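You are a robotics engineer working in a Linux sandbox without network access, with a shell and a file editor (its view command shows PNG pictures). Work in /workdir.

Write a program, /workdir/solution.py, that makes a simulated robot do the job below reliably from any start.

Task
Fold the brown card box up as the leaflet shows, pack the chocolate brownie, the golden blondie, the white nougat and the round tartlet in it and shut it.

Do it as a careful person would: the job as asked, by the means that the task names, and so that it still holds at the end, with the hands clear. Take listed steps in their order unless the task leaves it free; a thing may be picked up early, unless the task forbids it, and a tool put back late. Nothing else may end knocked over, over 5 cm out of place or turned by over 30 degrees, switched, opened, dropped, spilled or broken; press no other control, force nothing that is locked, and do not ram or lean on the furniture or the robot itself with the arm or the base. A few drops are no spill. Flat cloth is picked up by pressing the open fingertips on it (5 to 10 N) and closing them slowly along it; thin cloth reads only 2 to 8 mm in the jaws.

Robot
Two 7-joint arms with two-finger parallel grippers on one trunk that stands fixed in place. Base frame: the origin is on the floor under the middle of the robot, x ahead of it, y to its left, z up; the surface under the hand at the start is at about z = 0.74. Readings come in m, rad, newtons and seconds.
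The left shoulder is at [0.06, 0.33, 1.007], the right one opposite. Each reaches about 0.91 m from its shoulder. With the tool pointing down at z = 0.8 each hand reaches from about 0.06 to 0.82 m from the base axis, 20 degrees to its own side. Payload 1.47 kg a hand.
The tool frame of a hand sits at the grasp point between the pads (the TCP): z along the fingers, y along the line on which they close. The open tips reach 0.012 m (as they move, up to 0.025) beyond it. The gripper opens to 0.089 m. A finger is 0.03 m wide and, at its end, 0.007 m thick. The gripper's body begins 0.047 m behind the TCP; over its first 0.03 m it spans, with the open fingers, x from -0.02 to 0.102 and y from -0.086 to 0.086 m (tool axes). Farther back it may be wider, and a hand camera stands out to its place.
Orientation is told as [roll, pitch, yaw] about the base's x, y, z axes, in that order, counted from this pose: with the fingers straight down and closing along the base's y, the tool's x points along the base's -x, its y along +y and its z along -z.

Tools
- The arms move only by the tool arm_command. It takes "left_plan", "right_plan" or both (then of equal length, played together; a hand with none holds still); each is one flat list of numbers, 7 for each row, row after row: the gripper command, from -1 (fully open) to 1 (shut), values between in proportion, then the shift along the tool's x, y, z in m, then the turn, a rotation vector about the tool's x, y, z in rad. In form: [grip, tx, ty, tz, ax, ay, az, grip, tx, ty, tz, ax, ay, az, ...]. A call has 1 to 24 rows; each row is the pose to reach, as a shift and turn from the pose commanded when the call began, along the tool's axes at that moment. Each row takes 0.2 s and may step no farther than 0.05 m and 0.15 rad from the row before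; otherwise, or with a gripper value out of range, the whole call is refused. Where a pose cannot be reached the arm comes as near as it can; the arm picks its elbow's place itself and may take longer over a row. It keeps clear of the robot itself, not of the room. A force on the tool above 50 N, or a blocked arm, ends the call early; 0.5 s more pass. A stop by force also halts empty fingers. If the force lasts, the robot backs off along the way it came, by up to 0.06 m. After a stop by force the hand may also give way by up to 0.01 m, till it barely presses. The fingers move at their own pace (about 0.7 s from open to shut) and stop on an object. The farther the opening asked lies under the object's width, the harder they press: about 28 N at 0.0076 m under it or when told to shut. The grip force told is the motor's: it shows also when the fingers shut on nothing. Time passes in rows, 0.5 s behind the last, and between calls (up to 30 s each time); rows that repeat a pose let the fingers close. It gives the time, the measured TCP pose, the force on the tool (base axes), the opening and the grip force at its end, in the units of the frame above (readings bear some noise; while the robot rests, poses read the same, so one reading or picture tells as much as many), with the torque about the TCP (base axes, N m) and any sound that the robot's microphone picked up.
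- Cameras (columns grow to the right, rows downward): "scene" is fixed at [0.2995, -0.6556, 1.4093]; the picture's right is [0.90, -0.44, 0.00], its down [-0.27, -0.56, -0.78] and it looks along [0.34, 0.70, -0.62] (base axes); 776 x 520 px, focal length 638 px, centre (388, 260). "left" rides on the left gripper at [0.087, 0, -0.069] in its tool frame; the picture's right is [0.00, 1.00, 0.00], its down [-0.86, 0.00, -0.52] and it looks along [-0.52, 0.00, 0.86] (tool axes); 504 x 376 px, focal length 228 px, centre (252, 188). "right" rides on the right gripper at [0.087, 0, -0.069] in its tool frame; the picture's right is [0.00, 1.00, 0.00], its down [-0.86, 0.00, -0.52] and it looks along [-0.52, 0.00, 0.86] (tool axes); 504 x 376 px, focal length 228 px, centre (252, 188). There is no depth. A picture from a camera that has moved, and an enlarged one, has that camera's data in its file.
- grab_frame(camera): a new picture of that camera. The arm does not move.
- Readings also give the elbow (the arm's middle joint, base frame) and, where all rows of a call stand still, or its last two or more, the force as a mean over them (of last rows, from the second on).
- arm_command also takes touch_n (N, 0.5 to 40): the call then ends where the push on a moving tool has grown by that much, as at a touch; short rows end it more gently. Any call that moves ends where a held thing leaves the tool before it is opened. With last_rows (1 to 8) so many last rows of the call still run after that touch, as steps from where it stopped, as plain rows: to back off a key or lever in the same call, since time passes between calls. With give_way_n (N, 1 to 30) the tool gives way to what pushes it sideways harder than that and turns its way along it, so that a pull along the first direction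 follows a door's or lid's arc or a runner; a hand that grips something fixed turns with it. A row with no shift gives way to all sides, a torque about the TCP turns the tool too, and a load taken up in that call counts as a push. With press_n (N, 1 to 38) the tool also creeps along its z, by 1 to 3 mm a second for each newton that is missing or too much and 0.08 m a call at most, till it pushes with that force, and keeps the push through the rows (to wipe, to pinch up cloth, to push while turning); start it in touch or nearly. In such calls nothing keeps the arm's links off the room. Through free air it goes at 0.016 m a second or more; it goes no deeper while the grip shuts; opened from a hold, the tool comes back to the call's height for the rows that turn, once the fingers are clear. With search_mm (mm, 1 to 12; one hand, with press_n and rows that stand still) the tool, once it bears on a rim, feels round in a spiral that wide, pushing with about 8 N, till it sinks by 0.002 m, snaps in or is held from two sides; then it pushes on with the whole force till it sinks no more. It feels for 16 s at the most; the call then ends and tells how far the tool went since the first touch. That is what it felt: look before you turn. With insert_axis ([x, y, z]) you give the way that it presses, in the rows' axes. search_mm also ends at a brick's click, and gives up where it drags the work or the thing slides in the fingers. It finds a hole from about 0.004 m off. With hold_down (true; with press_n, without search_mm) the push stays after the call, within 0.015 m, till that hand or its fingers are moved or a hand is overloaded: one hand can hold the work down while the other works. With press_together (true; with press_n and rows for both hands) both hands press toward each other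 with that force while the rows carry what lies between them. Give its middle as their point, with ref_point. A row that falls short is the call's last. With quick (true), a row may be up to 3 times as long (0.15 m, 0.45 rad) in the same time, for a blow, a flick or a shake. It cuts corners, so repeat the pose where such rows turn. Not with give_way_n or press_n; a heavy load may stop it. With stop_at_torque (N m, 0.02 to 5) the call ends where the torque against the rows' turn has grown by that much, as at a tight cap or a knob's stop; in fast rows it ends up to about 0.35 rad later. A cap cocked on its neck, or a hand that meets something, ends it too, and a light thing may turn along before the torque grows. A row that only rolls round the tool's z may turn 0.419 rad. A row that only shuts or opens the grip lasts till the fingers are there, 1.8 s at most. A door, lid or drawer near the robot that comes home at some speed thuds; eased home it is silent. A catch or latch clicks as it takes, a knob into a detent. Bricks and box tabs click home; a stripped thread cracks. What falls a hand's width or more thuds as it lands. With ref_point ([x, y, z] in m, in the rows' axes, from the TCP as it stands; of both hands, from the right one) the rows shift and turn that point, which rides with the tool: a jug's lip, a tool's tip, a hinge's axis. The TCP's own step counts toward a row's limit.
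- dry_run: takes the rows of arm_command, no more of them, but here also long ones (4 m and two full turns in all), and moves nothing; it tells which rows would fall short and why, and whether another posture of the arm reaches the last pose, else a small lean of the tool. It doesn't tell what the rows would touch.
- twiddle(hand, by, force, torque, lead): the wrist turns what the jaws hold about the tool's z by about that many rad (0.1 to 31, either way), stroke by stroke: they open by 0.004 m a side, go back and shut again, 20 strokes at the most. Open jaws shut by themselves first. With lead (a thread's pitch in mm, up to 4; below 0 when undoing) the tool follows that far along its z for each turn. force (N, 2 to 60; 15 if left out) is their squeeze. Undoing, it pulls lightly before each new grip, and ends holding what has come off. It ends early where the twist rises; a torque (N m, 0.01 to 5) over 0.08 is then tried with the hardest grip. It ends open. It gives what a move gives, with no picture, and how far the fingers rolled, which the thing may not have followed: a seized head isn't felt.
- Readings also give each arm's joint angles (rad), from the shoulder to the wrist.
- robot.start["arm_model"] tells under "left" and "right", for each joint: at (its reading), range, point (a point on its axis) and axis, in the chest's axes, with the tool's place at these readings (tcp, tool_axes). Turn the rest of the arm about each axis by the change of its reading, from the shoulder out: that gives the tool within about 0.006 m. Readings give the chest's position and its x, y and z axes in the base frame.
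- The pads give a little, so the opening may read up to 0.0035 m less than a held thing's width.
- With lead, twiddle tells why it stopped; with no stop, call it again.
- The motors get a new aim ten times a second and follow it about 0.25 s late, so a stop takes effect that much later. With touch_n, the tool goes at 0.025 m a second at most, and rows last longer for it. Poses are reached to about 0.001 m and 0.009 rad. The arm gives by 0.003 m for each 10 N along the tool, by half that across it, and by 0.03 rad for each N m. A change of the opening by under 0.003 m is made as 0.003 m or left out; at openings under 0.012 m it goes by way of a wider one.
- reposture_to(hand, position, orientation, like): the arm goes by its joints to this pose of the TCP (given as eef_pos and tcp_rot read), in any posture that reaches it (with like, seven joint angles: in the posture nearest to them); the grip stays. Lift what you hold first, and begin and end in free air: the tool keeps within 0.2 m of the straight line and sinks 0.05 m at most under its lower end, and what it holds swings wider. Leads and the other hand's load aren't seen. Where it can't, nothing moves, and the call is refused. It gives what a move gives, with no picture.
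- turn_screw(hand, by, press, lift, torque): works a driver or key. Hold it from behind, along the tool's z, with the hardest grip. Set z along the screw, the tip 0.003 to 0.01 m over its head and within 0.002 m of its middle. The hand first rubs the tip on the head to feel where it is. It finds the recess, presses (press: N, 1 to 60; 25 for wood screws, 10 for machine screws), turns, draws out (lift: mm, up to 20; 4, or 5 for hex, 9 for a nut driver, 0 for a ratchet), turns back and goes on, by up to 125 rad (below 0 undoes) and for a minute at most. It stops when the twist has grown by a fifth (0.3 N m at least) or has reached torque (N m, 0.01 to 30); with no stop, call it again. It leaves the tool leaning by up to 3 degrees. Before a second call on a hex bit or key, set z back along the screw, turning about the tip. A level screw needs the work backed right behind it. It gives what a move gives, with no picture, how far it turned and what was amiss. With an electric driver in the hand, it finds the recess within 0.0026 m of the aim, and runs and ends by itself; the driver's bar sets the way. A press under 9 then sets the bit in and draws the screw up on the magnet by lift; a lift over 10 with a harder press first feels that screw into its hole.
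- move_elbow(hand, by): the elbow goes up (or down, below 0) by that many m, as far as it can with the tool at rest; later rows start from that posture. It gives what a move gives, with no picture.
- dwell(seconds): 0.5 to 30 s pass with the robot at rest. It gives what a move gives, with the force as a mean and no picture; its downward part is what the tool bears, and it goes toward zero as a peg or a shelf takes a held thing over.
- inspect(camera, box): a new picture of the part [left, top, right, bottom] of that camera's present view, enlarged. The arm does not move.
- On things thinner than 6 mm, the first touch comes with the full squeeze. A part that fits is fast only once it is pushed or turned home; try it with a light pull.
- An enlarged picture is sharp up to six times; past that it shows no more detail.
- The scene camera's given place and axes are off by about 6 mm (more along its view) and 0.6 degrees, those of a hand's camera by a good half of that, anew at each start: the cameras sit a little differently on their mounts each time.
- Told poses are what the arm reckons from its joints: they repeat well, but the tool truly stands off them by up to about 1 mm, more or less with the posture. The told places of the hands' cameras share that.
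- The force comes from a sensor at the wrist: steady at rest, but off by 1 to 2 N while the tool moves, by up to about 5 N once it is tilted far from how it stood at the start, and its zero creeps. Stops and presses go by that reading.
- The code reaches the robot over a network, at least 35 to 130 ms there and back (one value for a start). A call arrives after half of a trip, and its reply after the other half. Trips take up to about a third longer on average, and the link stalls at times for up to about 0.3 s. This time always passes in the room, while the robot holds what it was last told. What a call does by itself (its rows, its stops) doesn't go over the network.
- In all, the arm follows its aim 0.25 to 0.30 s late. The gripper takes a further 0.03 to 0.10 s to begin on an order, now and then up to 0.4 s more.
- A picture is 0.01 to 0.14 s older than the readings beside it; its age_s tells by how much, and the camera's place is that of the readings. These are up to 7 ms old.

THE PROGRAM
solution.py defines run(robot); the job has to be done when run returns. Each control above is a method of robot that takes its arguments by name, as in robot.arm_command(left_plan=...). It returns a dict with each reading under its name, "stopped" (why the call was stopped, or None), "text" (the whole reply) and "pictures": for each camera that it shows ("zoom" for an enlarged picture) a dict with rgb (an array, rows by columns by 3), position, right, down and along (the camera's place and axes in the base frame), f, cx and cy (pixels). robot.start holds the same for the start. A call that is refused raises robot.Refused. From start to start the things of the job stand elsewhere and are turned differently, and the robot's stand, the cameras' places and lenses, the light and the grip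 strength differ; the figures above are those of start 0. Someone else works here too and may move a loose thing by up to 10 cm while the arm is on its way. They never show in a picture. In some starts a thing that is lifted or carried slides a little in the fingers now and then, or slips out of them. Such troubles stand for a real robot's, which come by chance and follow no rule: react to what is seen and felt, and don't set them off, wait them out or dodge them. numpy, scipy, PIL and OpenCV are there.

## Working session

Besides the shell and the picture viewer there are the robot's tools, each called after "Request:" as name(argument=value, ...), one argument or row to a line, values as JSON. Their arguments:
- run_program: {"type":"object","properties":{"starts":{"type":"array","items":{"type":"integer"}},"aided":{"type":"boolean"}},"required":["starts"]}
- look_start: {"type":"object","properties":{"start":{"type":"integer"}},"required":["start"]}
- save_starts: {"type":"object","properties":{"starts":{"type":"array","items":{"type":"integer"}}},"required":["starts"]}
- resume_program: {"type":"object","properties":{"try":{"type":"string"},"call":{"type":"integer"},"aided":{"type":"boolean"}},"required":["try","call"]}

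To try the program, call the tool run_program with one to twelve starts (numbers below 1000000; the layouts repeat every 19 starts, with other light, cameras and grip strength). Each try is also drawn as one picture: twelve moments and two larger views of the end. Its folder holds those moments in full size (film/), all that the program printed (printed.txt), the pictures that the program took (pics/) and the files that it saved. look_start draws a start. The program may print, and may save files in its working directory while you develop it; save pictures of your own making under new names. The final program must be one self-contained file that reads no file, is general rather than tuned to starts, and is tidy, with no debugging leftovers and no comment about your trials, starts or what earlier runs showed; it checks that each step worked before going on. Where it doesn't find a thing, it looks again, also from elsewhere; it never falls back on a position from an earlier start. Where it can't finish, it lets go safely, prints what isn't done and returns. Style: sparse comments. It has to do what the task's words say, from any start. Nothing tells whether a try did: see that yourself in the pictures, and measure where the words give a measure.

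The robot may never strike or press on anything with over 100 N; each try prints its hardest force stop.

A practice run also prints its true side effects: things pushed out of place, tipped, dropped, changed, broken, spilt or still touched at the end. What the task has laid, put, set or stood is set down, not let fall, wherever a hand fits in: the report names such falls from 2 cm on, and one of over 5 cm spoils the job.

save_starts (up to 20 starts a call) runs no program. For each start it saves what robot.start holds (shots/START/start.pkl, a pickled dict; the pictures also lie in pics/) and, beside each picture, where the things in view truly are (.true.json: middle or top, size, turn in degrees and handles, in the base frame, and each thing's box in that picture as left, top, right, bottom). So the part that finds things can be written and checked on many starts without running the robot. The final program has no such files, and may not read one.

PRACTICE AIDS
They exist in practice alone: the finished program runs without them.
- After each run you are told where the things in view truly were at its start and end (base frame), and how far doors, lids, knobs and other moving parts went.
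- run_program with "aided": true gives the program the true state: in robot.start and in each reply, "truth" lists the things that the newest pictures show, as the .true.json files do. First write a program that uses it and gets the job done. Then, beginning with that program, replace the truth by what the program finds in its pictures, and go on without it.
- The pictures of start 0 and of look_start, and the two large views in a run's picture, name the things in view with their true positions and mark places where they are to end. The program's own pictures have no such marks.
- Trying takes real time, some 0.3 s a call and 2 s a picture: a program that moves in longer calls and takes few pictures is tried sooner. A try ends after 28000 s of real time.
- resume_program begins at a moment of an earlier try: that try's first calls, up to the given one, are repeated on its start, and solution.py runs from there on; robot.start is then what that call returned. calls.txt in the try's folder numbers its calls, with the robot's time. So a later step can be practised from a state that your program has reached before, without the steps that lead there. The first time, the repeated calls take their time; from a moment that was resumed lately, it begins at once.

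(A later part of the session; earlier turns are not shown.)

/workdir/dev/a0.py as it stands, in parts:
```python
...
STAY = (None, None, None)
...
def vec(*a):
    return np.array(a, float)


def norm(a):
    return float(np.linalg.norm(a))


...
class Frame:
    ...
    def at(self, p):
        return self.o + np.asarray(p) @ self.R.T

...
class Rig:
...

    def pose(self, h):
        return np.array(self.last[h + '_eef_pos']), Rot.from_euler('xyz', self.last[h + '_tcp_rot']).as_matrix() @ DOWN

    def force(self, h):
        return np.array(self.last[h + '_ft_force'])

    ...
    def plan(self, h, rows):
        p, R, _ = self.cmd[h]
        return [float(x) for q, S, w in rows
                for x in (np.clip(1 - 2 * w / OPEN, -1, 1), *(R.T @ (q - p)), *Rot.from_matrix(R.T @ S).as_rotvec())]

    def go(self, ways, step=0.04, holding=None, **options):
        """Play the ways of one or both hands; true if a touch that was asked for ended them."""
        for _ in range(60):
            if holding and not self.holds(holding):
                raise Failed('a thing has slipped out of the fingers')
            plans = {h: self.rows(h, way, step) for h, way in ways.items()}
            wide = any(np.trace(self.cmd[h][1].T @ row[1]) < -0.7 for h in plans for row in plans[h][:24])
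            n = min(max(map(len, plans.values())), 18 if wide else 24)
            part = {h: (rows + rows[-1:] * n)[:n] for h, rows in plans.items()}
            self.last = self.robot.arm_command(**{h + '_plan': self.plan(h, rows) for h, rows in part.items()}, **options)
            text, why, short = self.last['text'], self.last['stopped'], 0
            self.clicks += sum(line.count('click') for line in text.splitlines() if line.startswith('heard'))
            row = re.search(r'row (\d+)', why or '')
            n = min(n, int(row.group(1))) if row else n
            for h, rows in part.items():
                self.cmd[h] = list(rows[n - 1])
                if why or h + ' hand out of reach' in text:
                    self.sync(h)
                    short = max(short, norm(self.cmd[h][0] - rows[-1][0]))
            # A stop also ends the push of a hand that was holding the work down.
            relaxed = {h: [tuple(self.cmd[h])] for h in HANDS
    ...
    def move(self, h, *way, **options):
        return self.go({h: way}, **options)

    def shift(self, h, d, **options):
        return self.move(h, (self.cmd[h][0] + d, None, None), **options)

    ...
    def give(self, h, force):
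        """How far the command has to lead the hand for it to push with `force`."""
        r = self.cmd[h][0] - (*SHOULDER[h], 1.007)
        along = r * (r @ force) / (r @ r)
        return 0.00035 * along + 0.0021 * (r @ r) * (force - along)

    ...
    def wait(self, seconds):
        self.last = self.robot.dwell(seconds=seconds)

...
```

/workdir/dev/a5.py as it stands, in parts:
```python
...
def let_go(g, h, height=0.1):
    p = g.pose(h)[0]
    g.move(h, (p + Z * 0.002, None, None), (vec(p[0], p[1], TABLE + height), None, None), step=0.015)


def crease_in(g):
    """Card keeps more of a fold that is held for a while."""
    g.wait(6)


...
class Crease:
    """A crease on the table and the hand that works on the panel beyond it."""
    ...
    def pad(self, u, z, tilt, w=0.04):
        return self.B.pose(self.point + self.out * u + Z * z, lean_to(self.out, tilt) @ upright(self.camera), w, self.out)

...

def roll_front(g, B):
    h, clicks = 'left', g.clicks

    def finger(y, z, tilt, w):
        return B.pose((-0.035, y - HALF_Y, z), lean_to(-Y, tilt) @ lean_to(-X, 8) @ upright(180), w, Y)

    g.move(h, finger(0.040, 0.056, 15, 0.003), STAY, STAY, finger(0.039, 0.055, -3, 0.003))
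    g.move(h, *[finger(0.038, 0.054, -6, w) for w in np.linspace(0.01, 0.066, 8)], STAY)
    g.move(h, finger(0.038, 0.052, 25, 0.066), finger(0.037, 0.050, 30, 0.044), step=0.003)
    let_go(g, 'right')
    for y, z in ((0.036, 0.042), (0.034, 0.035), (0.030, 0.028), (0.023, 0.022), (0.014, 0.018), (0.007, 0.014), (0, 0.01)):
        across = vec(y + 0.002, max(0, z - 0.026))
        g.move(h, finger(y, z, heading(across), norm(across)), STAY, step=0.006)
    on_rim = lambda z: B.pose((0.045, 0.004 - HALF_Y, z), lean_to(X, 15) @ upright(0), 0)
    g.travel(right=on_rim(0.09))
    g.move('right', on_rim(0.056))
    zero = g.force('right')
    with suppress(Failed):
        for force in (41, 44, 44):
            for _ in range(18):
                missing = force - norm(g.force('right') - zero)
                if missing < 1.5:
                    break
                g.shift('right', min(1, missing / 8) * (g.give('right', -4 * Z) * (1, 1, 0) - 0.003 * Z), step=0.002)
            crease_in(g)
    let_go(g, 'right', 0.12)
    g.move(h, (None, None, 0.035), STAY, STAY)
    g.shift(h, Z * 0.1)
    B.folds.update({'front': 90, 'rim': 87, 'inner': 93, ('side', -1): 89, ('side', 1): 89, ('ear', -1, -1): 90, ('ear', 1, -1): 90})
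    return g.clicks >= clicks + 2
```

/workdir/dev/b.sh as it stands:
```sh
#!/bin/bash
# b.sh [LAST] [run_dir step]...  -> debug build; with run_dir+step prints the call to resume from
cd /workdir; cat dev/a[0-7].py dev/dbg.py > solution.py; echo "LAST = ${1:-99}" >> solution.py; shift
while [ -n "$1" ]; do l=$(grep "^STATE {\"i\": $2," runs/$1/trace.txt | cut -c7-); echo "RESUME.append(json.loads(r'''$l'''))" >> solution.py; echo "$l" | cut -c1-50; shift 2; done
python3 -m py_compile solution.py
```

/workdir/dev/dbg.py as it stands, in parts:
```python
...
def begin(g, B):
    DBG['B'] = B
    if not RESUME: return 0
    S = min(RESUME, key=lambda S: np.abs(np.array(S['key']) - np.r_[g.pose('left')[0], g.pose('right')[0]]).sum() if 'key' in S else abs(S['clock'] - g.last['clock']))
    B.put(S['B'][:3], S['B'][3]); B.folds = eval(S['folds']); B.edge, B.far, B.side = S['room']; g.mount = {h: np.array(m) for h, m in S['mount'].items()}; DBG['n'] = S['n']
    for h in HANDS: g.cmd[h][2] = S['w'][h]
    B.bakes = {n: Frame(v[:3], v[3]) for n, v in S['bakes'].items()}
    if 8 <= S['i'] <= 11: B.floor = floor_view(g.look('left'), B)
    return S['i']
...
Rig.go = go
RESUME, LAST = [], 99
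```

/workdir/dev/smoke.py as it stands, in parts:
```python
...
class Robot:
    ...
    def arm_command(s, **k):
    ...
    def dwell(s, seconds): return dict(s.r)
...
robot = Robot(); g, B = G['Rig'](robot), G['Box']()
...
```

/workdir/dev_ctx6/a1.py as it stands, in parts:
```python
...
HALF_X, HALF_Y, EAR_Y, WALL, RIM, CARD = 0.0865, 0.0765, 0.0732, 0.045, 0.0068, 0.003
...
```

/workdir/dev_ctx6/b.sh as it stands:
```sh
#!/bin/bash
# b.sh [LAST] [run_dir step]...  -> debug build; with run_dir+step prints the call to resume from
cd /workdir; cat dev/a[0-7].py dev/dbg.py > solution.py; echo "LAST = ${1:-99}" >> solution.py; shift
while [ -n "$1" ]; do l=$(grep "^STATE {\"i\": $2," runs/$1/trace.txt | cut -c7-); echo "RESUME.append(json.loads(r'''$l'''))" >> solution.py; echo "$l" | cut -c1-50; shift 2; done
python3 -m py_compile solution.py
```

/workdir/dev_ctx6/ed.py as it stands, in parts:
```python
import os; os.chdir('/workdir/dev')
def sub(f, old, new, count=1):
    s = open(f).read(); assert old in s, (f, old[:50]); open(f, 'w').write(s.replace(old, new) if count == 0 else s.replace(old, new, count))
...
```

```bash
cd /workdir; for s in 26 24 36; do echo "#### $s"; awk '/^== 6/{p=1} /^== 7|^== 99/{p=0} p' runs/062_start$s/trace.txt | grep -v STATE | cut -c1-190; done
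```

```text
#### 26
== 6 locking the front wall call 240 t=379 fw=92 iw=63 lbe=95 lfe=104 ls=81 rbe=95 rfe=108 rs=83 wt=24 [0.511, -0.188, 0.741] -105.0
JOINTS [1.2, 0.6, -0.3, 1.9, -0.3, 0.4, 2.5] [0.0, 0.5, 0.1, 2.1, 0.5, 0.7, 1.5]
241 roll_front:959<f:1461 fw=89 iw=67 lfe=91 rfe=90 |l[1,1,3] w3.2 g0.1 |r[1,6,32] w0.0 g21.8
242 roll_front:960<f:1461 iw=71 lfe=89 wt=22 |l[0,1,3] w66.7 g0.8 |r[1,6,32] w0.0 g21.8
243 roll_front:961<f:1461 fw=86 iw=80 |l[0,-1,4] w45.3 g2.2 |r[1,6,32] w0.0 g21.7
244 let_go:826<roll_front:962 wt=20 |l[0,0,3] w45.3 g2.6 |r[0,0,0] w0.0 g22.3
245 roll_front:965<f:1461 fw=89 iw=87 lfe=91 |l[1,1,3] w40.7 g0.7 |r[0,0,0] w0.0 g22.8 !! stopped in row 2 (left hand): the held thing left the tool; the commanded pose is now the 
246 roll_front:965<f:1461  |l[0,1,3] w41.2 g1.8 |r[0,0,0] w0.0 g22.4
247 roll_front:965<f:1461 iw=97 |l[0,1,6] w37.5 g2.6 |r[0,0,0] w0.0 g22.9
248 roll_front:965<f:1461 iw=103 |l[-1,0,11] w32.9 g2.1 |r[0,0,0] w0.0 g22.6
249 roll_front:965<f:1461 iw=111 ls=84 wt=23 |l[-2,2,12] w29.7 g12.0 |r[0,0,0] w0.0 g22.2
250 roll_front:965<f:1461 iw=116 wt=25 |l[-1,4,16] w25.3 g25.4 |r[0,0,0] w0.0 g22.5
251 roll_front:965<f:1461 iw=120 ls=86 rs=86 wt=36 |l[-1,4,15] w19.1 g21.2 |r[0,0,0] w0.0 g22.2
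252 roll_front:965<f:1461 iw=123 wt=52 |l[0,3,16] w10.8 g17.5 |r[0,0,0] w0.0 g23.2
253 roll_front:967<f:1461 box[0.511,-0.188,0.743]-105/1 iw=120 wt=59 |l[0,3,14] w9.2 g21.1 |r[0,0,0] w0.0 g22.6
254 roll_front:968<f:1461 ls=88 rs=88 |l[0,3,15] w9.2 g21.3 |r[0,0,0] w0.0 g23.0
255 roll_front:976<f:1461  |l[0,3,15] w9.2 g20.9 |r[1,-1,4] w0.0 g22.8
256 roll_front:976<f:1461  |l[0,4,14] w9.2 g21.4 |r[2,-2,9] w0.0 g23.1
257 roll_front:976<f:1461  |l[0,4,14] w9.2 g21.0 |r[3,-4,15] w0.0 g22.3
258 roll_front:976<f:1461 iw=118 wt=62 |l[1,5,13] w9.2 g21.6 |r[4,-7,22] w0.0 g22.8
259 roll_front:976<f:1461 iw=110 wt=70 |l[1,5,12] w9.2 g20.7 |r[6,-6,26] w0.0 g22.0
260 roll_front:976<f:1461  |l[1,6,11] w9.7 g21.6 |r[5,-9,31] w0.0 g21.7
261 roll_front:976<f:1461 iw=105 wt=75 |l[2,7,10] w9.7 g22.0 |r[6,-10,37] w0.0 g21.5
262 roll_front:976<f:1461 iw=103 wt=77 |l[2,7,10] w9.7 g22.0 |r[6,-11,38] w0.0 g21.5
263 crease_in:831<roll_front:977 iw=101 wt=80 |l[2,7,10] w9.7 g21.8 |r[5,-10,38] w0.0 g21.8 !! heard: click, click
264 roll_front:976<f:1461  |l[0,6,11] w9.7 g22.6 |r[4,-12,42] w0.0 g22.0
265 crease_in:831<roll_front:977  |l[0,7,11] w9.9 g22.1 |r[4,-12,42] w0.0 g22.1
266 crease_in:831<roll_front:977  |l[0,7,11] w9.9 g22.5 |r[4,-11,41] w0.0 g21.8
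267 let_go:826<roll_front:978  |l[-2,2,12] w9.7 g22.2 |r[0,0,0] w0.0 g22.9
268 roll_front:979<f:1461  |r[0,0,0] w0.0 g22.9
269 roll_front:980<f:1461  |r[0,0,0] w0.0 g23.1
FAIL check
270 back_off:240<withdraw:244  |r[0,0,0] w0.0 g23.2
271 back_off:240<withdraw:244 
272 withdraw:245<attempt:1338 
#### 24
== 6 locking the front wall call 251 t=391 fw=93 iw=57 lbe=96 lfe=109 ls=82 rbe=96 rfe=108 rs=81 wt=33 [0.594, -0.13, 0.741] -100.0
JOINTS [0.9, 0.6, -0.1, 1.8, -0.4, 0.4, 2.5] [-0.0, 0.7, 0.2, 1.6, 0.3, 0.8, 1.7]
252 roll_front:959<f:1461 fw=90 iw=58 lfe=92 rfe=93 |l[0,0,3] w2.2 g0.1 |r[1,6,32] w0.0 g22.6
253 roll_front:960<f:1461 fw=88 iw=61 lfe=90 rfe=91 wt=31 |l[1,1,3] w66.2 g1.1 |r[1,6,32] w0.0 g22.2
254 roll_front:961<f:1461 iw=70 wt=29 |l[1,-3,4] w44.0 g4.2 |r[0,6,31] w0.0 g21.7
255 let_go:826<roll_front:962  |l[0,-1,3] w43.7 g2.8 |r[0,1,0] w0.0 g20.0
256 roll_front:965<f:1461 fw=90 iw=77 lfe=93 rfe=93 |l[1,0,3] w40.3 g0.8 |r[0,1,0] w0.0 g19.9 !! stopped in row 2 (left hand): the held thing left the tool; the commanded pose is now the 
257 roll_front:965<f:1461 iw=81 |l[1,0,5] w40.3 g1.3 |r[0,1,0] w0.0 g20.0
258 roll_front:965<f:1461 iw=89 |l[0,-1,8] w37.4 g1.1 |r[0,1,0] w0.0 g20.2
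259 roll_front:965<f:1461 iw=98 |l[0,2,10] w31.8 g3.7 |r[0,1,0] w0.0 g19.6
260 roll_front:965<f:1461 iw=108 lfe=90 rfe=90 rs=84 |l[-1,-1,14] w27.4 g9.3 |r[0,1,0] w0.0 g19.8
261 roll_front:965<f:1461 iw=116 ls=85 wt=33 |l[0,2,14] w21.8 g25.2 |r[0,1,0] w0.0 g19.9
262 roll_front:965<f:1461 iw=123 ls=87 rs=87 wt=48 |l[-1,1,14] w12.9 g13.8 |r[0,1,0] w0.0 g20.3
263 roll_front:965<f:1461 box[0.595,-0.129,0.743]-99/1 iw=121 wt=58 |l[-1,2,16] w9.2 g26.5 |r[0,1,0] w0.0 g20.0
264 roll_front:967<f:1461  |l[-1,1,17] w9.2 g26.9 |r[0,1,0] w0.0 g20.2
265 roll_front:968<f:1461  |l[-1,2,16] w9.2 g26.5 |r[1,0,-1] w0.0 g20.4
266 roll_front:976<f:1461  |l[-1,2,16] w9.2 g26.4 |r[1,0,2] w0.0 g19.9
267 roll_front:976<f:1461 wt=60 |l[-1,2,16] w9.2 g26.6 |r[0,-1,7] w0.0 g19.6
268 roll_front:976<f:1461 iw=119 |l[0,3,16] w9.2 g26.5 |r[1,-2,12] w0.0 g19.9
269 roll_front:976<f:1461  |l[0,3,15] w9.2 g26.1 |r[2,-5,18] w0.0 g19.4
270 roll_front:976<f:1461  |l[0,3,15] w9.2 g27.2 |r[3,-6,23] w0.0 g19.7
271 roll_front:976<f:1461 iw=116 wt=63 |l[1,4,14] w9.2 g26.9 |r[4,-9,29] w0.0 g20.7
272 roll_front:976<f:1461 iw=111 wt=69 |l[1,5,13] w9.2 g27.3 |r[4,-9,32] w0.0 g21.9
273 roll_front:976<f:1461 iw=101 ls=89 rs=89 wt=79 |l[2,7,11] w9.6 g27.7 |r[4,-11,37] w0.0 g22.1
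274 roll_front:976<f:1461  |l[2,7,11] w9.6 g27.6 |r[4,-10,38] w0.0 g21.4 !! heard: click, click
275 crease_in:831<roll_front:977  |l[1,6,12] w9.6 g27.6 |r[4,-10,37] w0.0 g22.2
276 roll_front:976<f:1461  |l[1,6,12] w9.6 g27.4 |r[5,-11,39] w0.0 g22.1
277 roll_front:976<f:1461 iw=100 wt=81 |l[1,6,11] w9.6 g27.5 |r[5,-12,42] w0.0 g22.4
278 crease_in:831<roll_front:977 iw=98 wt=83 |l[1,6,11] w9.6 g27.5 |r[3,-10,40] w0.0 g21.6
279 roll_front:976<f:1461  |l[1,7,11] w9.6 g28.3 |r[4,-10,42] w0.0 g22.1
280 crease_in:831<roll_front:977 iw=96 wt=85 |l[2,7,10] w9.6 g28.2 |r[4,-10,42] w0.0 g22.2
281 let_go:826<roll_front:978  |l[0,3,12] w9.6 g27.8 |r[0,1,0] w0.0 g20.0
282 roll_front:979<f:1461 box[0.593,-0.128,0.742]-99/0 |r[0,1,0] w0.0 g19.6
283 roll_front:980<f:1461  |r[0,1,0] w0.0 g19.7
#### 36
== 6 locking the front wall call 223 t=364 fw=92 iw=63 lbe=96 lfe=105 ls=81 rbe=95 rfe=106 rs=82 wt=23 [0.584, -0.166, 0.741] -97.0
JOINTS [1.0, 0.7, -0.2, 1.7, -0.3, 0.5, 2.5] [0.0, 0.7, 0.1, 1.7, 0.4, 0.9, 1.5]
224 roll_front:959<f:1461 fw=90 iw=69 lfe=91 rfe=91 wt=22 |l[0,0,3] w2.8 g0.0 |r[-1,5,32] w0.0 g21.9
225 roll_front:960<f:1461 iw=71 |l[-1,1,3] w66.4 g1.1 |r[-1,5,32] w0.0 g21.8
226 roll_front:961<f:1461 fw=88 iw=79 lfe=89 rfe=89 wt=19 |l[0,-2,2] w45.1 g2.8 |r[0,5,33] w0.0 g21.7
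227 let_go:826<roll_front:962  |l[0,0,3] w44.8 g2.5 |r[-1,0,1] w0.0 g22.1
228 roll_front:965<f:1461 box[0.586,-0.166,0.741]-97/0 fw=90 iw=90 lfe=92 rfe=91 |l[0,0,3] w39.5 g1.0 |r[-1,0,1] w0.0 g22.0
229 roll_front:965<f:1461 iw=96 |l[-1,0,6] w37.2 g1.6 |r[-1,0,1] w0.0 g21.4
230 roll_front:965<f:1461 iw=103 wt=20 |l[-1,0,9] w32.5 g1.9 |r[-1,0,1] w0.0 g21.5
231 roll_front:965<f:1461 iw=112 lfe=90 ls=84 rfe=90 |l[-2,-1,13] w29.1 g14.9 |r[-1,0,1] w0.0 g21.7
232 roll_front:965<f:1461 iw=117 rs=84 wt=23 |l[-3,1,18] w24.4 g25.4 |r[-1,0,1] w0.0 g21.2
233 roll_front:965<f:1461 iw=120 ls=86 wt=33 |l[-1,3,15] w19.6 g25.7 |r[-1,0,1] w0.0 g21.2
234 roll_front:965<f:1461 box[0.586,-0.166,0.743]-97/1 iw=124 rs=87 wt=52 |l[-2,2,16] w10.1 g25.5 |r[-1,0,1] w0.0 g21.3
235 roll_front:967<f:1461 iw=121 ls=88 wt=59 |l[-2,1,15] w9.2 g22.3 |r[0,0,1] w0.0 g21.6
236 roll_front:968<f:1461  |l[-2,1,16] w9.2 g22.9 |r[-1,0,1] w0.0 g21.4
237 roll_front:976<f:1461  |l[-1,1,15] w9.2 g22.8 |r[0,-1,3] w0.0 g21.5
238 roll_front:976<f:1461  |l[-1,2,14] w9.2 g23.0 |r[0,-3,9] w0.0 g22.2
239 roll_front:976<f:1461  |l[-1,3,14] w9.2 g23.4 |r[0,-3,14] w0.0 g21.7
240 roll_front:976<f:1461 iw=119 wt=60 |l[0,3,14] w9.2 g22.9 |r[0,-5,18] w0.0 g21.3
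241 roll_front:976<f:1461  |l[0,4,13] w9.2 g23.1 |r[1,-7,24] w0.0 g21.6
242 roll_front:976<f:1461 iw=115 wt=65 |l[0,5,12] w9.2 g23.6 |r[1,-8,29] w0.0 g21.5
243 roll_front:976<f:1461 iw=105 wt=75 |l[1,6,10] w9.5 g23.9 |r[1,-9,33] w0.0 g22.0
244 roll_front:976<f:1461 iw=101 rs=89 wt=80 |l[2,6,9] w9.5 g24.6 |r[2,-11,37] w0.0 g22.5 !! heard: click, click
245 roll_front:976<f:1461  |l[2,7,9] w9.5 g23.8 |r[1,-12,40] w0.0 g22.3
246 crease_in:831<roll_front:977  |l[2,7,9] w9.5 g24.8 |r[0,-11,40] w0.0 g21.5
247 roll_front:976<f:1461 iw=99 wt=82 |l[2,7,9] w9.5 g24.6 |r[2,-12,42] w0.0 g21.9
248 crease_in:831<roll_front:977 box[0.587,-0.164,0.742]-96/0 iw=97 wt=83 |l[2,7,9] w10.1 g24.6 |r[1,-11,41] w0.0 g21.9
249 roll_front:976<f:1461  |l[2,7,9] w10.1 g24.9 |r[1,-11,42] w0.0 g22.5
250 roll_front:976<f:1461  |l[2,7,9] w10.1 g24.3 |r[2,-12,44] w0.0 g21.9
251 crease_in:831<roll_front:977 iw=95 wt=86 |l[2,6,9] w10.1 g24.6 |r[0,-11,43] w0.0 g22.1
252 let_go:826<roll_front:978  |l[0,2,11] w9.5 g24.6 |r[-1,-1,1] w0.0 g21.6
253 roll_front:979<f:1461 box[0.585,-0.165,0.742]-96/0 |r[-1,0,1] w0.0 g21.2
254 roll_front:980<f:1461  |r[-1,0,1] w0.0 g21.7
```

```bash
cd /workdir; cp -r dev dev_ctx7 2>/dev/null; cat dev/ed.py; python3 - <<'E'
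import sys; sys.path.insert(0,'/workdir/dev')
from ed import *
s=open('/workdir/dev/a0.py').read()
s=s.replace("""            self.last = self.robot.arm_command(**{h + '_plan': self.plan(h, rows) for h, rows in part.items()}, **options)
            text, why, short = self.last['text'], self.last['stopped'], 0
            self.clicks += sum(line.count('click') for line in text.splitlines() if line.startswith('heard'))
""","""            self.note(self.robot.arm_command(**{h + '_plan': self.plan(h, rows) for h, rows in part.items()}, **options))
            text, why, short = self.last['text'], self.last['stopped'], 0
""")
s=s.replace("""    def pose(self, h):
        return np.array(self.last[h + '_eef_pos'])""","""    def note(self, reply):
        self.last = reply
        self.clicks += sum(line.count('click') for line in reply['text'].splitlines() if line.startswith('heard'))

    def pose(self, h):
        return np.array(self.last[h + '_eef_pos'])""")
s=s.replace("self.last = self.robot.dwell(seconds=seconds)","self.note(self.robot.dwell(seconds=seconds))")
open('/workdir/dev/a0.py','w').write(s)
s=open('/workdir/dev/a5.py').read()
old=s[s.index("    zero = g.force('right')\n    with suppress(Failed):"):s.index("    B.folds.update({'front': 90")]
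new="""    zero = g.force('right')
    bear_down(g, 'right', 41, zero)
    if g.clicks >= clicks + 2:
        g.move(h, (None, None, 0.02), STAY, STAY)
    for _ in range(2):
        bear_down(g, 'right', 44, zero)
    let_go(g, 'right', 0.12)
    g.move(h, (None, None, 0.035), STAY, STAY)
    g.shift(h, Z * 0.1)
"""
s=s.replace(old,new)
s=s.replace("def roll_front(g, B):","""def bear_down(g, h, force, zero):
    with suppress(Failed):
        for _ in range(18):
            missing = force - norm(g.force(h) - zero)
            if missing < 1.5:
                break
            g.shift(h, min(1, missing / 8) * (g.give(h, -4 * Z) * (1, 1, 0) - 0.003 * Z), step=0.002)
    crease_in(g)


def roll_front(g, B):""")
open('/workdir/dev/a5.py','w').write(s)
E
dev/b.sh 6 062_start26 6 062_start24 6 062_start36 6; python3 dev/smoke.py | tail -3; cat runs/062_start26/calls.txt | sed -n 1,5p; grep -c . runs/062_start26/calls.txt
```

```text
import os; os.chdir('/workdir/dev')
def sub(f, old, new, count=1):
    s = open(f).read(); assert old in s, (f, old[:50]); open(f, 'w').write(s.replace(old, new) if count == 0 else s.replace(old, new, count))
def cut(f, a, b, new):
    s = open(f).read(); i = s.index(a); j = s.index(b, i + 1) if b else len(s); open(f, 'w').write(s[:i] + new + s[j:])
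{"i": 6, "n": 240, "clock": 379.3, "B": [0.5101420
{"i": 6, "n": 251, "clock": 391.3, "B": [0.5935651
{"i": 6, "n": 223, "clock": 364.1, "B": [0.5846051
0 True; 1 False; 2 False; 3 False; 4 False; 5 True; 6 True; 7 True; 8 False; 9 False; 10 False; 11 False; 12 False; 13 True; t=0 bw=89 fw=90 iw=104 lbe=94 lfe=90 llw=87 ls=89 lid=85 lf=93 rbe=95 rfe=90 rlw=87 rs=89 wt=74 [31, 89, 13] [-36, 75, 13] [47, 33, 13] [-19, 10, 13]
1 4.0 s reposture_to
2 7.6 s reposture_to
3 9.4 s arm_command
4 10.4 s reposture_to
5 11.7 s reposture_to
272
```

Request:
resume_program(
  try="062_start26",
  call=240,
  aided=true,
)

```text
start 26: the program crashed; ended at 379 s after 0 calls; force stops 0; side effects: bake box is still touched; bake box inner is still touched; picture: runs/063_start26/film.png
truly, at the start (base frame, m): brown card box middle [0.46, -0.278, 0.741], turned 177.0 degrees; chocolate brownie middle [0.597, 0.132, 0.76], turned 130.0 degrees; brown card box inside top [0.46, -0.279, 0.743], turned 177.0 degrees; golden blondie middle [0.544, 0.205, 0.76], turned 120.0 degrees; white nougat middle [0.525, 0.079, 0.76], turned 123.0 degrees; round tartlet middle [0.472, 0.152, 0.76], turned 126.0 degrees; brown card box front wall middle [0.466, -0.179, 0.741], turned to -0.0 degrees (shut 90.0, open 0.0); brown card box wall top middle [0.468, -0.153, 0.741], turned to -0.0 degrees (shut 90.0, open 0.0); brown card box right front ear middle [0.357, -0.17, 0.741], turned to -0.0 degrees (shut 90.0, open 0.0); brown card box inner wall middle [0.469, -0.127, 0.741], turned to 0.0 degrees (shut 90.0, open 0.0); brown card box right side middle [0.351, -0.271, 0.741], turned to 0.0 degrees (shut 90.0, open 0.0); brown card box left front ear middle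 [0.575, -0.183, 0.741], turned to -0.0 degrees (shut 90.0, open 0.0); square board middle [0.534, 0.142, 0.745], turned 126.0 degrees; brown card box left side middle [0.569, -0.284, 0.741], turned to 0.0 degrees (shut 90.0, open 0.0); brown card box back wall middle [0.454, -0.377, 0.741], turned to -0.0 degrees (shut 90.0, open 0.0); brown card box right back ear middle [0.345, -0.37, 0.741], turned to 0.0 degrees (shut 90.0, open 0.0)
truly, at the end (base frame, m): brown card box middle [0.511, -0.188, 0.741], turned -105.0 degrees; chocolate brownie middle [0.597, 0.132, 0.76], turned 130.0 degrees; brown card box inside top [0.513, -0.189, 0.743], turned -105.0 degrees; golden blondie middle [0.544, 0.205, 0.76], turned 120.0 degrees; white nougat middle [0.525, 0.079, 0.76], turned 123.0 degrees; round tartlet middle [0.472, 0.152, 0.76], turned 126.0 degrees; brown card box inner wall middle [0.463, -0.175, 0.793], turned to 62.9 degrees (shut 90.0, open 0.0); brown card box right back ear middle [0.563, -0.269, 0.767], turned to 95.0 degrees (shut 90.0, open 0.0); brown card box wall top middle [0.44, -0.169, 0.79], turned to 24.3 degrees (shut 90.0, open 0.0); brown card box back wall middle [0.607, -0.214, 0.741], turned to 0.0 degrees (shut 90.0, open 0.0); brown card box left front ear middle [0.464, -0.11, 0.768], turned to 104.2 degrees (shut 90.0, open 0.0); brown card box front wall middle [0.438, -0.169, 0.764], turned to 92.4 degrees (shut 90.0, open 0.0); brown card box left side middle [0.535, -0.101, 0.764], turned to 80.7 degrees (shut 90.0, open 0.0); brown card box right side middle [0.488, -0.275, 0.764], turned to 82.7 degrees (shut 90.0, open 0.0); brown card box right front ear middle [0.433, -0.232, 0.767], turned to 108.3 degrees (shut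 90.0, open 0.0); brown card box lid middle [0.698, -0.239, 0.741], turned to -0.0 degrees (shut 90.0, open 0.0)
truly, parts that move: brown card box front wall turns from 90 (shut) to 0 (open) degrees: -0 at the start, -0.1 to 92.4 on the way, 92.4 at the end; brown card box wall top turns from 90 (shut) to 0 (open) degrees: -0 at the start, -0 to 24.3 on the way, 24.3 at the end; brown card box right front ear turns from 90 (shut) to 0 (open) degrees: -0 at the start, -16.5 to 148.9 on the way, 108.3 at the end; brown card box inner wall turns from 90 (shut) to 0 (open) degrees: 0 at the start, 0 to 62.9 on the way, 62.9 at the end; brown card box right side turns from 90 (shut) to 0 (open) degrees: 0 at the start, 0 to 141.9 on the way, 82.7 at the end; brown card box left front ear turns from 90 (shut) to 0 (open) degrees: -0 at the start, -8.5 to 148.7 on the way, 104.2 at the end; brown card box left side turns from 90 (shut) to 0 (open) degrees: 0 at the start, 0 to 138.5 on the way, 80.7 at the end; brown card box back wall turns from 90 (shut) to 0 (open) degrees: -0 at the start, -0 to -0 on the way, 0 at the end
Traceback (most recent call last):
  File "solution.py", line 1468, in run
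    RNG = np.random.default_rng(int(np.array(robot.start['pictures']['left']['rgb']).sum()))
                                             ~~~~~~~~~~~~~~~~~~~~~~~^^^^^^^^
KeyError: 'left'
```

Request:
resume_program(
  try="062_start24",
  call=251,
  aided=true,
)

```text
start 24: the program crashed; ended at 391 s after 0 calls; force stops 0; side effects: bake box is still touched; bake box inner is still touched; picture: runs/064_start24/film.png
truly, at the start (base frame, m): brown card box middle [0.587, -0.106, 0.741], turned 179.0 degrees; chocolate brownie middle [0.61, 0.195, 0.76], turned 34.0 degrees; brown card box inside top [0.587, -0.107, 0.743], turned 179.0 degrees; golden blondie middle [0.688, 0.24, 0.76], turned 24.0 degrees; white nougat middle [0.565, 0.273, 0.76], turned 27.0 degrees; round tartlet middle [0.642, 0.318, 0.76], turned 30.0 degrees; square board middle [0.626, 0.256, 0.745], turned 30.0 degrees; brown card box right side middle [0.477, -0.104, 0.741], turned to 0.0 degrees (shut 90.0, open 0.0); brown card box right front ear middle [0.479, -0.003, 0.741], turned to -0.0 degrees (shut 90.0, open 0.0); brown card box right back ear middle [0.477, -0.203, 0.741], turned to 0.0 degrees (shut 90.0, open 0.0); brown card box inner wall middle [0.588, 0.045, 0.741], turned to 0.0 degrees (shut 90.0, open 0.0); brown card box front wall middle [0.588, -0.006, 0.741], turned to -0.0 degrees (shut 90.0, open 0.0); brown card box wall top middle [0.588, 0.019, 0.741], turned to -0.0 degrees (shut 90.0, open 0.0); brown card box back wall middle [0.585, -0.205, 0.741], turned to -0.0 degrees (shut 90.0, open 0.0); brown card box right lid wing middle [0.485, -0.301, 0.741], turned to 0.0 degrees (shut 90.0, open 0.0)
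truly, at the end (base frame, m): brown card box middle [0.594, -0.13, 0.741], turned -100.0 degrees; chocolate brownie middle [0.61, 0.195, 0.76], turned 34.0 degrees; brown card box inside top [0.596, -0.13, 0.743], turned -100.0 degrees; golden blondie middle [0.688, 0.24, 0.76], turned 24.0 degrees; white nougat middle [0.565, 0.273, 0.76], turned 27.0 degrees; round tartlet middle [0.642, 0.318, 0.76], turned 30.0 degrees; brown card box inner wall middle [0.546, -0.122, 0.791], turned to 56.6 degrees (shut 90.0, open 0.0); brown card box right back ear middle [0.653, -0.206, 0.768], turned to 96.2 degrees (shut 90.0, open 0.0); brown card box wall top middle [0.523, -0.118, 0.789], turned to 32.8 degrees (shut 90.0, open 0.0); brown card box back wall middle [0.692, -0.146, 0.741], turned to 0.0 degrees (shut 90.0, open 0.0); brown card box left front ear middle [0.542, -0.057, 0.768], turned to 109.2 degrees (shut 90.0, open 0.0); brown card box front wall middle [0.52, -0.117, 0.764], turned to 92.7 degrees (shut 90.0, open 0.0); brown card box left back ear middle [0.675, -0.078, 0.767], turned to 95.5 degrees (shut 90.0, open 0.0); brown card box left side middle [0.609, -0.041, 0.764], turned to 81.8 degrees (shut 90.0, open 0.0); brown card box right side middle [0.579, -0.219, 0.764], turned to 81.0 degrees (shut 90.0, open 0.0); brown card box right front ear middle [0.52, -0.181, 0.768], turned to 107.6 degrees (shut 90.0, open 0.0)
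truly, parts that move: brown card box right side turns from 90 (shut) to 0 (open) degrees: 0 at the start, 0 to 139.1 on the way, 81 at the end; brown card box right front ear turns from 90 (shut) to 0 (open) degrees: -0 at the start, -9.8 to 147.6 on the way, 107.6 at the end; brown card box right back ear turns from 90 (shut) to 0 (open) degrees: 0 at the start, -9.8 to 163.1 on the way, 96.2 at the end; brown card box inner wall turns from 90 (shut) to 0 (open) degrees: 0 at the start, 0 to 56.6 on the way, 56.6 at the end; brown card box front wall turns from 90 (shut) to 0 (open) degrees: -0 at the start, -0.1 to 92.7 on the way, 92.7 at the end; brown card box wall top turns from 90 (shut) to 0 (open) degrees: -0 at the start, -0 to 32.8 on the way, 32.8 at the end; brown card box back wall turns from 90 (shut) to 0 (open) degrees: -0 at the start, -0 to -0 on the way, 0 at the end; brown card box right lid wing turns from 90 (shut) to 0 (open) degrees: 0 at the start, 0 to 0.1 on the way, 0.1 at the end
Traceback (most recent call last):
  File "solution.py", line 1468, in run
    RNG = np.random.default_rng(int(np.array(robot.start['pictures']['left']['rgb']).sum()))
                                             ~~~~~~~~~~~~~~~~~~~~~~~^^^^^^^^
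KeyError: 'left'
```

```bash
cd /workdir; python3 - <<'E'
import sys; sys.path.insert(0,'/workdir/dev')
from ed import *
sub('dbg.py',"RNG = np.random.default_rng(int(np.array(robot.start['pictures']['left']['rgb']).sum()))","RNG = np.random.default_rng(int(np.array(robot.start['pictures']['left']['rgb']).sum()) if 'left' in robot.start.get('pictures', {}) else 0)")
E
dev/b.sh 6 062_start26 6 062_start24 6 062_start36 6
```

```text
{"i": 6, "n": 240, "clock": 379.3, "B": [0.5101420
{"i": 6, "n": 251, "clock": 391.3, "B": [0.5935651
{"i": 6, "n": 223, "clock": 364.1, "B": [0.5846051
```

Request:
resume_program(
  try="062_start26",
  call=240,
  aided=true,
)

```text
start 26: the program ran to its end; ended at 452 s after 45 calls; force stops 0; side effects: none; picture: runs/065_start26/film.png
truly, at the start (base frame, m): brown card box middle [0.46, -0.278, 0.741], turned 177.0 degrees; chocolate brownie middle [0.597, 0.132, 0.76], turned 130.0 degrees; brown card box inside top [0.46, -0.279, 0.743], turned 177.0 degrees; golden blondie middle [0.544, 0.205, 0.76], turned 120.0 degrees; white nougat middle [0.525, 0.079, 0.76], turned 123.0 degrees; round tartlet middle [0.472, 0.152, 0.76], turned 126.0 degrees; brown card box front wall middle [0.466, -0.179, 0.741], turned to -0.0 degrees (shut 90.0, open 0.0); brown card box wall top middle [0.468, -0.153, 0.741], turned to -0.0 degrees (shut 90.0, open 0.0); brown card box right front ear middle [0.357, -0.17, 0.741], turned to -0.0 degrees (shut 90.0, open 0.0); brown card box inner wall middle [0.469, -0.127, 0.741], turned to 0.0 degrees (shut 90.0, open 0.0); brown card box right side middle [0.351, -0.271, 0.741], turned to 0.0 degrees (shut 90.0, open 0.0); brown card box left front ear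 middle [0.575, -0.183, 0.741], turned to -0.0 degrees (shut 90.0, open 0.0); square board middle [0.534, 0.142, 0.745], turned 126.0 degrees; brown card box left side middle [0.569, -0.284, 0.741], turned to 0.0 degrees (shut 90.0, open 0.0); brown card box back wall middle [0.454, -0.377, 0.741], turned to -0.0 degrees (shut 90.0, open 0.0); brown card box right back ear middle [0.345, -0.37, 0.741], turned to 0.0 degrees (shut 90.0, open 0.0)
truly, at the end (base frame, m): brown card box middle [0.476, -0.185, 0.742], turned -112.0 degrees; chocolate brownie middle [0.597, 0.132, 0.76], turned 130.0 degrees; brown card box inside top [0.478, -0.185, 0.743], turned -112.0 degrees; golden blondie middle [0.544, 0.205, 0.76], turned 120.0 degrees; white nougat middle [0.525, 0.079, 0.76], turned 123.0 degrees; brown card box inner wall middle [0.378, -0.146, 0.786], turned to 91.8 degrees (shut 90.0, open 0.0); brown card box left front ear middle [0.43, -0.098, 0.77], turned to 86.8 degrees (shut 90.0, open 0.0); brown card box right front ear middle [0.384, -0.215, 0.768], turned to 86.9 degrees (shut 90.0, open 0.0); brown card box left side middle [0.51, -0.1, 0.764], turned to 77.2 degrees (shut 90.0, open 0.0); brown card box right side middle [0.443, -0.268, 0.764], turned to 81.2 degrees (shut 90.0, open 0.0); brown card box wall top middle [0.367, -0.141, 0.767], turned to 9.8 degrees (shut 90.0, open 0.0); brown card box front wall middle [0.387, -0.149, 0.753], turned to 31.1 degrees (shut 90.0, open 0.0); brown card box right back ear middle [0.518, -0.271, 0.768], turned to 94.7 degrees (shut 90.0, open 0.0); brown card box left back ear middle [0.567, -0.149, 0.769], turned to 95.0 degrees (shut 90.0, open 0.0); brown card box back wall middle [0.568, -0.221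, 0.742], turned to -0.2 degrees (shut 90.0, open 0.0); brown card box right lid wing middle [0.622, -0.349, 0.742], turned to 0.0 degrees (shut 90.0, open 0.0)
truly, parts that move: brown card box front wall turns from 90 (shut) to 0 (open) degrees: -0 at the start, -0 to 92.4 on the way, 31.1 at the end; brown card box wall top turns from 90 (shut) to 0 (open) degrees: -0 at the start, -0 to 24.3 on the way, 9.8 at the end; brown card box right front ear turns from 90 (shut) to 0 (open) degrees: -0 at the start, -0 to 108.3 on the way, 86.9 at the end; brown card box inner wall turns from 90 (shut) to 0 (open) degrees: 0 at the start, 0 to 152.4 on the way, 91.8 at the end; brown card box right side turns from 90 (shut) to 0 (open) degrees: 0 at the start, 0 to 82.7 on the way, 81.2 at the end; brown card box left front ear turns from 90 (shut) to 0 (open) degrees: -0 at the start, -0 to 104.2 on the way, 86.8 at the end; brown card box left side turns from 90 (shut) to 0 (open) degrees: 0 at the start, 0 to 81.1 on the way, 77.2 at the end; brown card box back wall turns from 90 (shut) to 0 (open) degrees: -0 at the start, -1.2 to -0 on the way, -0.2 at the end
Gave up locking the front wall the check afterwards fails
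t=452 fw=31 iw=92 lbe=95 lfe=87 ls=77 rbe=95 rfe=87 rs=81 wt=10 [-319, -123, 20]
```

```bash
cd /workdir; d=$(ls -d runs/* | tail -1); grep -v STATE $d/trace.txt | cut -c1-170 | tail -24
```

```text
265 bear_down:962<roll_front:983  |l[0,1,5] w2.8 g8.6 |r[0,0,0] w0.0 g22.9
266 bear_down:962<roll_front:983  |l[0,1,5] w2.8 g8.0 |r[0,0,0] w0.0 g22.5
267 bear_down:962<roll_front:983  |l[0,1,5] w2.8 g8.2 |r[0,0,0] w0.0 g22.5
268 bear_down:962<roll_front:983  |l[0,1,5] w2.8 g8.5 |r[0,0,0] w0.0 g22.8
269 bear_down:962<roll_front:983  |l[0,1,5] w2.8 g8.0 |r[0,0,0] w0.0 g23.2
270 bear_down:962<roll_front:983  |l[1,2,5] w2.8 g7.9 |r[1,-1,4] w0.0 g21.6
271 bear_down:962<roll_front:983  |l[1,2,4] w2.8 g8.1 |r[1,-3,9] w0.0 g22.5
272 crease_in:834<bear_down:963  |l[0,2,5] w2.8 g8.2 |r[1,-2,8] w0.0 g21.7
273 bear_down:962<roll_front:987  |l[1,2,5] w3.2 g8.8 |r[1,-4,16] w0.0 g21.7
274 bear_down:962<roll_front:987 box[0.493,-0.191,0.741]-112/0 |l[1,2,4] w3.2 g8.2 |r[1,-6,22] w0.0 g21.7
275 bear_down:962<roll_front:987  |l[1,3,4] w3.2 g8.9 |r[2,-9,30] w0.0 g21.5
276 bear_down:962<roll_front:987  |l[1,3,4] w3.2 g8.4 |r[3,-12,38] w0.0 g21.9
277 bear_down:962<roll_front:987  |l[1,3,4] w3.2 g8.1 |r[3,-14,43] w0.0 g22.2
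278 crease_in:834<bear_down:963  |l[1,3,4] w3.2 g8.6 |r[3,-13,43] w0.0 g22.3
279 crease_in:834<bear_down:963 fw=25 |l[1,3,4] w3.2 g8.0 |r[3,-13,42] w0.0 g21.8
280 let_go:829<roll_front:988 box[0.493,-0.19,0.743]-112/1 fw=27 |l[0,1,5] w2.8 g8.0 |r[0,0,0] w0.0 g22.6
281 roll_front:989<f:1471 box[0.477,-0.185,0.742]-112/0 |l[1,2,2] w34.7 g0.0 |r[0,0,0] w0.0 g22.9
282 roll_front:990<f:1471 fw=31 iw=92 lfe=87 ls=77 wt=10 |r[0,0,0] w0.0 g22.7
FAIL check
283 back_off:243<withdraw:247  |r[0,0,0] w0.0 g22.6
284 back_off:243<withdraw:247 
285 withdraw:248<attempt:1348 
== 99 end call 285 t=452 fw=31 iw=92 lbe=95 lfe=87 ls=77 rbe=95 rfe=87 rs=81 wt=10 [0.476, -0.185, 0.742] -112.0
JOINTS [0.7, 0.4, 0.1, 1.7, 0.1, 1.0, 2.1] [0.0, -0.4, 0.1, 2.5, 0.3, 0.9, 1.8]
```

```bash
cd /workdir; d=$(ls -d runs/* | tail -1); grep -v STATE $d/trace.txt | cut -c1-200 | head -22; grep -B12 '^== 6' runs/062_start26/trace.txt | cut -c1-160; sed -n 236,245p $d/calls.txt
```

```text
== 6 locking the front wall call 240 t=379 fw=92 iw=63 lbe=95 lfe=104 ls=81 rbe=95 rfe=108 rs=83 wt=24 [0.511, -0.188, 0.741] -105.0
JOINTS [1.2, 0.6, -0.3, 1.9, -0.3, 0.4, 2.5] [0.0, 0.5, 0.1, 2.1, 0.5, 0.7, 1.5]
241 roll_front:972<f:1471 fw=86 iw=74 lbe=95 lfe=89 ls=81 rbe=95 rfe=89 rs=83 wt=24 |l[1,1,4] w2.3 g0.3 |r[1,6,32] w0.0 g22.3
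242 roll_front:973<f:1471 fw=40 iw=59 lfe=83 rfe=87 wt=14 |l[1,0,1] w66.0 g0.9 |r[1,6,32] w0.0 g22.2
243 roll_front:974<f:1471 fw=28 iw=144 lfe=89 rfe=89 wt=18 |l[1,0,3] w44.4 g0.1 |r[1,6,32] w0.0 g21.8
244 let_go:829<roll_front:975 box[0.505,-0.187,0.742]-106/0 fw=31 |l[1,1,2] w43.9 g0.1 |r[0,0,0] w0.0 g22.8
245 roll_front:978<f:1471 box[0.503,-0.187,0.742]-106/0 iw=148 lfe=92 |l[1,0,2] w41.2 g0.1 |r[0,0,0] w0.0 g22.5
246 roll_front:978<f:1471 fw=32 wt=17 |l[1,1,2] w36.3 g0.0 |r[0,0,0] w0.0 g23.3
247 roll_front:978<f:1471 box[0.501,-0.186,0.742]-106/0 lfe=96 ls=79 rfe=91 |l[0,1,2] w31.5 g0.1 |r[0,0,0] w0.0 g23.2
248 roll_front:978<f:1471 iw=151 lfe=98 |l[0,1,2] w24.8 g0.0 |r[0,0,0] w0.0 g23.6
249 roll_front:978<f:1471 box[0.498,-0.185,0.742]-105/0 fw=29 iw=146 lfe=102 rfe=89 wt=14 |l[1,1,2] w15.6 g0.0 |r[0,0,0] w0.0 g23.0
250 roll_front:978<f:1471 iw=151 |l[0,1,2] w8.7 g0.0 |r[0,0,0] w0.0 g23.2
251 roll_front:978<f:1471 box[0.493,-0.192,0.743]-113/1 fw=26 lfe=98 |l[1,3,5] w3.2 g8.3 |r[0,0,0] w0.0 g22.8
252 roll_front:980<f:1471  |l[1,2,5] w2.8 g8.0 |r[0,0,0] w0.0 g22.6
253 roll_front:981<f:1471  |l[1,2,5] w2.8 g8.4 |r[0,0,0] w0.0 g23.1
254 bear_down:962<roll_front:983  |l[1,2,5] w2.8 g7.7 |r[0,0,0] w0.0 g23.1
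255 bear_down:962<roll_front:983  |l[1,2,5] w2.8 g8.2 |r[0,0,0] w0.0 g23.4
256 bear_down:962<roll_front:983  |l[1,2,5] w2.8 g8.3 |r[0,0,0] w0.0 g23.0
257 bear_down:962<roll_front:983  |l[1,2,6] w2.8 g8.3 |r[0,0,0] w0.0 g23.0
258 bear_down:962<roll_front:983  |l[1,2,5] w2.8 g8.8 |r[0,0,0] w0.0 g23.1
259 bear_down:962<roll_front:983 rfe=88 |l[1,2,5] w2.8 g8.3 |r[0,0,0] w0.0 g22.8
260 bear_down:962<roll_front:983  |l[1,2,5] w2.8 g8.2 |r[0,0,0] w0.0 g22.3
229 lift:861<raise_front:943  |l[1,-2,2] w69.7 g2.3 |r[0,5,32] w0.0 g21.8
230 bear:264<lift:863  |l[3,-10,2] w71.3 g6.0 |r[0,5,32] w0.0 g21.8
231 bear:264<lift:863  |l[2,-14,4] w72.0 g8.9 |r[0,6,32] w0.0 g22.4
232 bear:264<lift:863  |l[2,-15,2] w72.9 g8.2 |r[0,6,31] w0.0 g22.2
233 bear:264<lift:863  |l[1,-15,2] w73.1 g9.1 |r[0,6,31] w0.0 g21.8
234 bear:264<lift:863  |l[0,-18,4] w73.6 g10.0 |r[0,7,31] w0.0 g21.8
235 lift:868<raise_front:943 iw=55 wt=9 |l[0,-10,12] w72.9 g8.2 |r[-1,7,30] w0.0 g22.1
236 lift:870<raise_front:943 iw=24 wt=0 |r[0,7,31] w0.0 g21.9
237 raise_front:945<f:1461  LIMl[1.4,0.4,-0.4,2.3,-0.7,0.3,3.1] |r[1,7,32] w0.0 g21.6
238 raise_front:947<f:1461 iw=30 wt=3 |l[1,-2,0] w40.5 g1.1 |r[1,6,32] w0.0 g22.2
239 raise_front:948<f:1461 fw=82 iw=44 wt=9 |l[1,-1,3] w30.4 g0.2 |r[1,6,32] w0.0 g21.6
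240 raise_front:949<f:1461 fw=92 iw=63 lfe=104 rfe=108 wt=24 |l[1,-1,5] w25.3 g0.5 |r[1,6,32] w0.0 g22.0
== 6 locking the front wall call 240 t=379 fw=92 iw=63 lbe=95 lfe=104 ls=81 rbe=95 rfe=108 rs=83 wt=24 [0.511, -0.188, 0.741] -105.0
236 370.8 s arm_command
237 372.3 s arm_command
238 374.1 s arm_command
239 377.1 s arm_command
240 379.3 s arm_command
241 381.3 s arm_command
242 383.8 s arm_command
243 386.6 s arm_command
244 388.4 s arm_command
245 389.4 s arm_command
```

View /workdir/runs/065_start26/film.png

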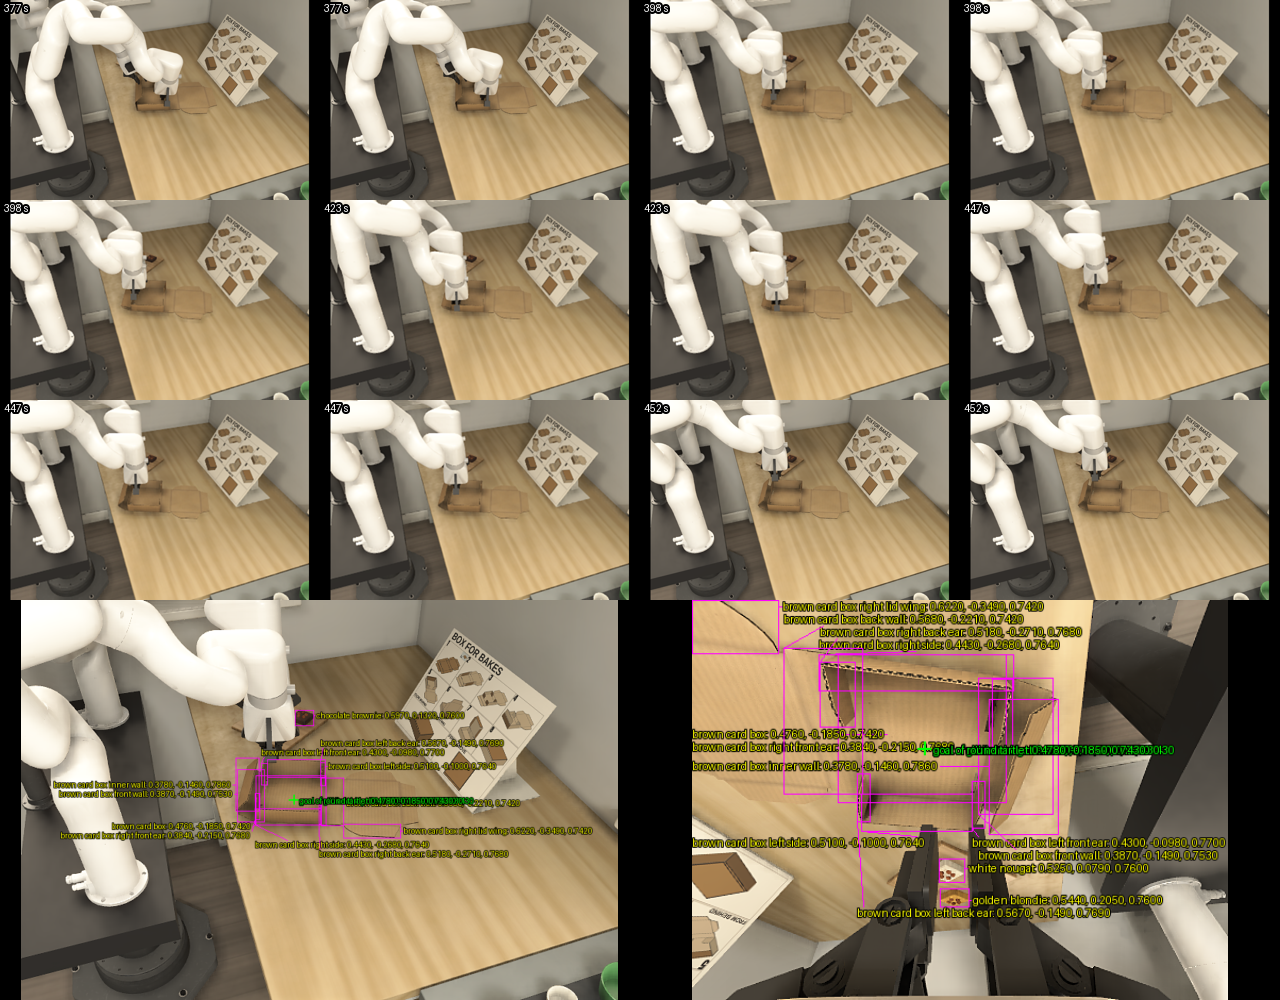

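```bash
cd /workdir; python3 - <<'E'
import sys; sys.path.insert(0,'/workdir/dev')
from ed import *
sub('dbg.py',"    if 8 <= S['i'] <= 11:","""    if S['i'] == 6:
        g.cmd['left'] = list(Crease(g, B, 'left', vec(-0.035, -HALF_Y, 0), -Y, 0.0965, 180).pad(-0.037, 0.053, 25, 0.025))
        B.o = B.at(OFFSET)
    if 8 <= S['i'] <= 11:""")
sub('dbg.py',"RESUME, LAST = [], 99","RESUME, LAST, OFFSET = [], 99, (0, 0, 0)")
E
for d in runs/0[3-6]*_start*; do [ -f $d/trace.txt ] && awk -v d=$d '/^== 6/{p=1;n=0;s=""} /^== 7|^== 99/{if(p){print d, s, "=>", $0}; p=0} p&&/roll_front/{n++; if(n<=3){match($0,/fw=[0-9]+/); s=s" "(RSTART?substr($0,RSTART,RLENGTH):"-")}}' $d/trace.txt | sed -E 's/== [0-9]+ .*call [0-9]+ t=[0-9]+//; s/(lbe|lfe|rbe|rfe|ls|rs)=[0-9]+ //g; s/\[.*//; s/runs\///'; done | tail -75 | column -c 200
dev/b.sh 6 062_start26 6 062_start24 6 062_start36 6
```

```text
{"i": 6, "n": 240, "clock": 379.3, "B": [0.5101420
{"i": 6, "n": 251, "clock": 391.3, "B": [0.5935651
{"i": 6, "n": 223, "clock": 364.1, "B": [0.5846051bash: column: command not found
```

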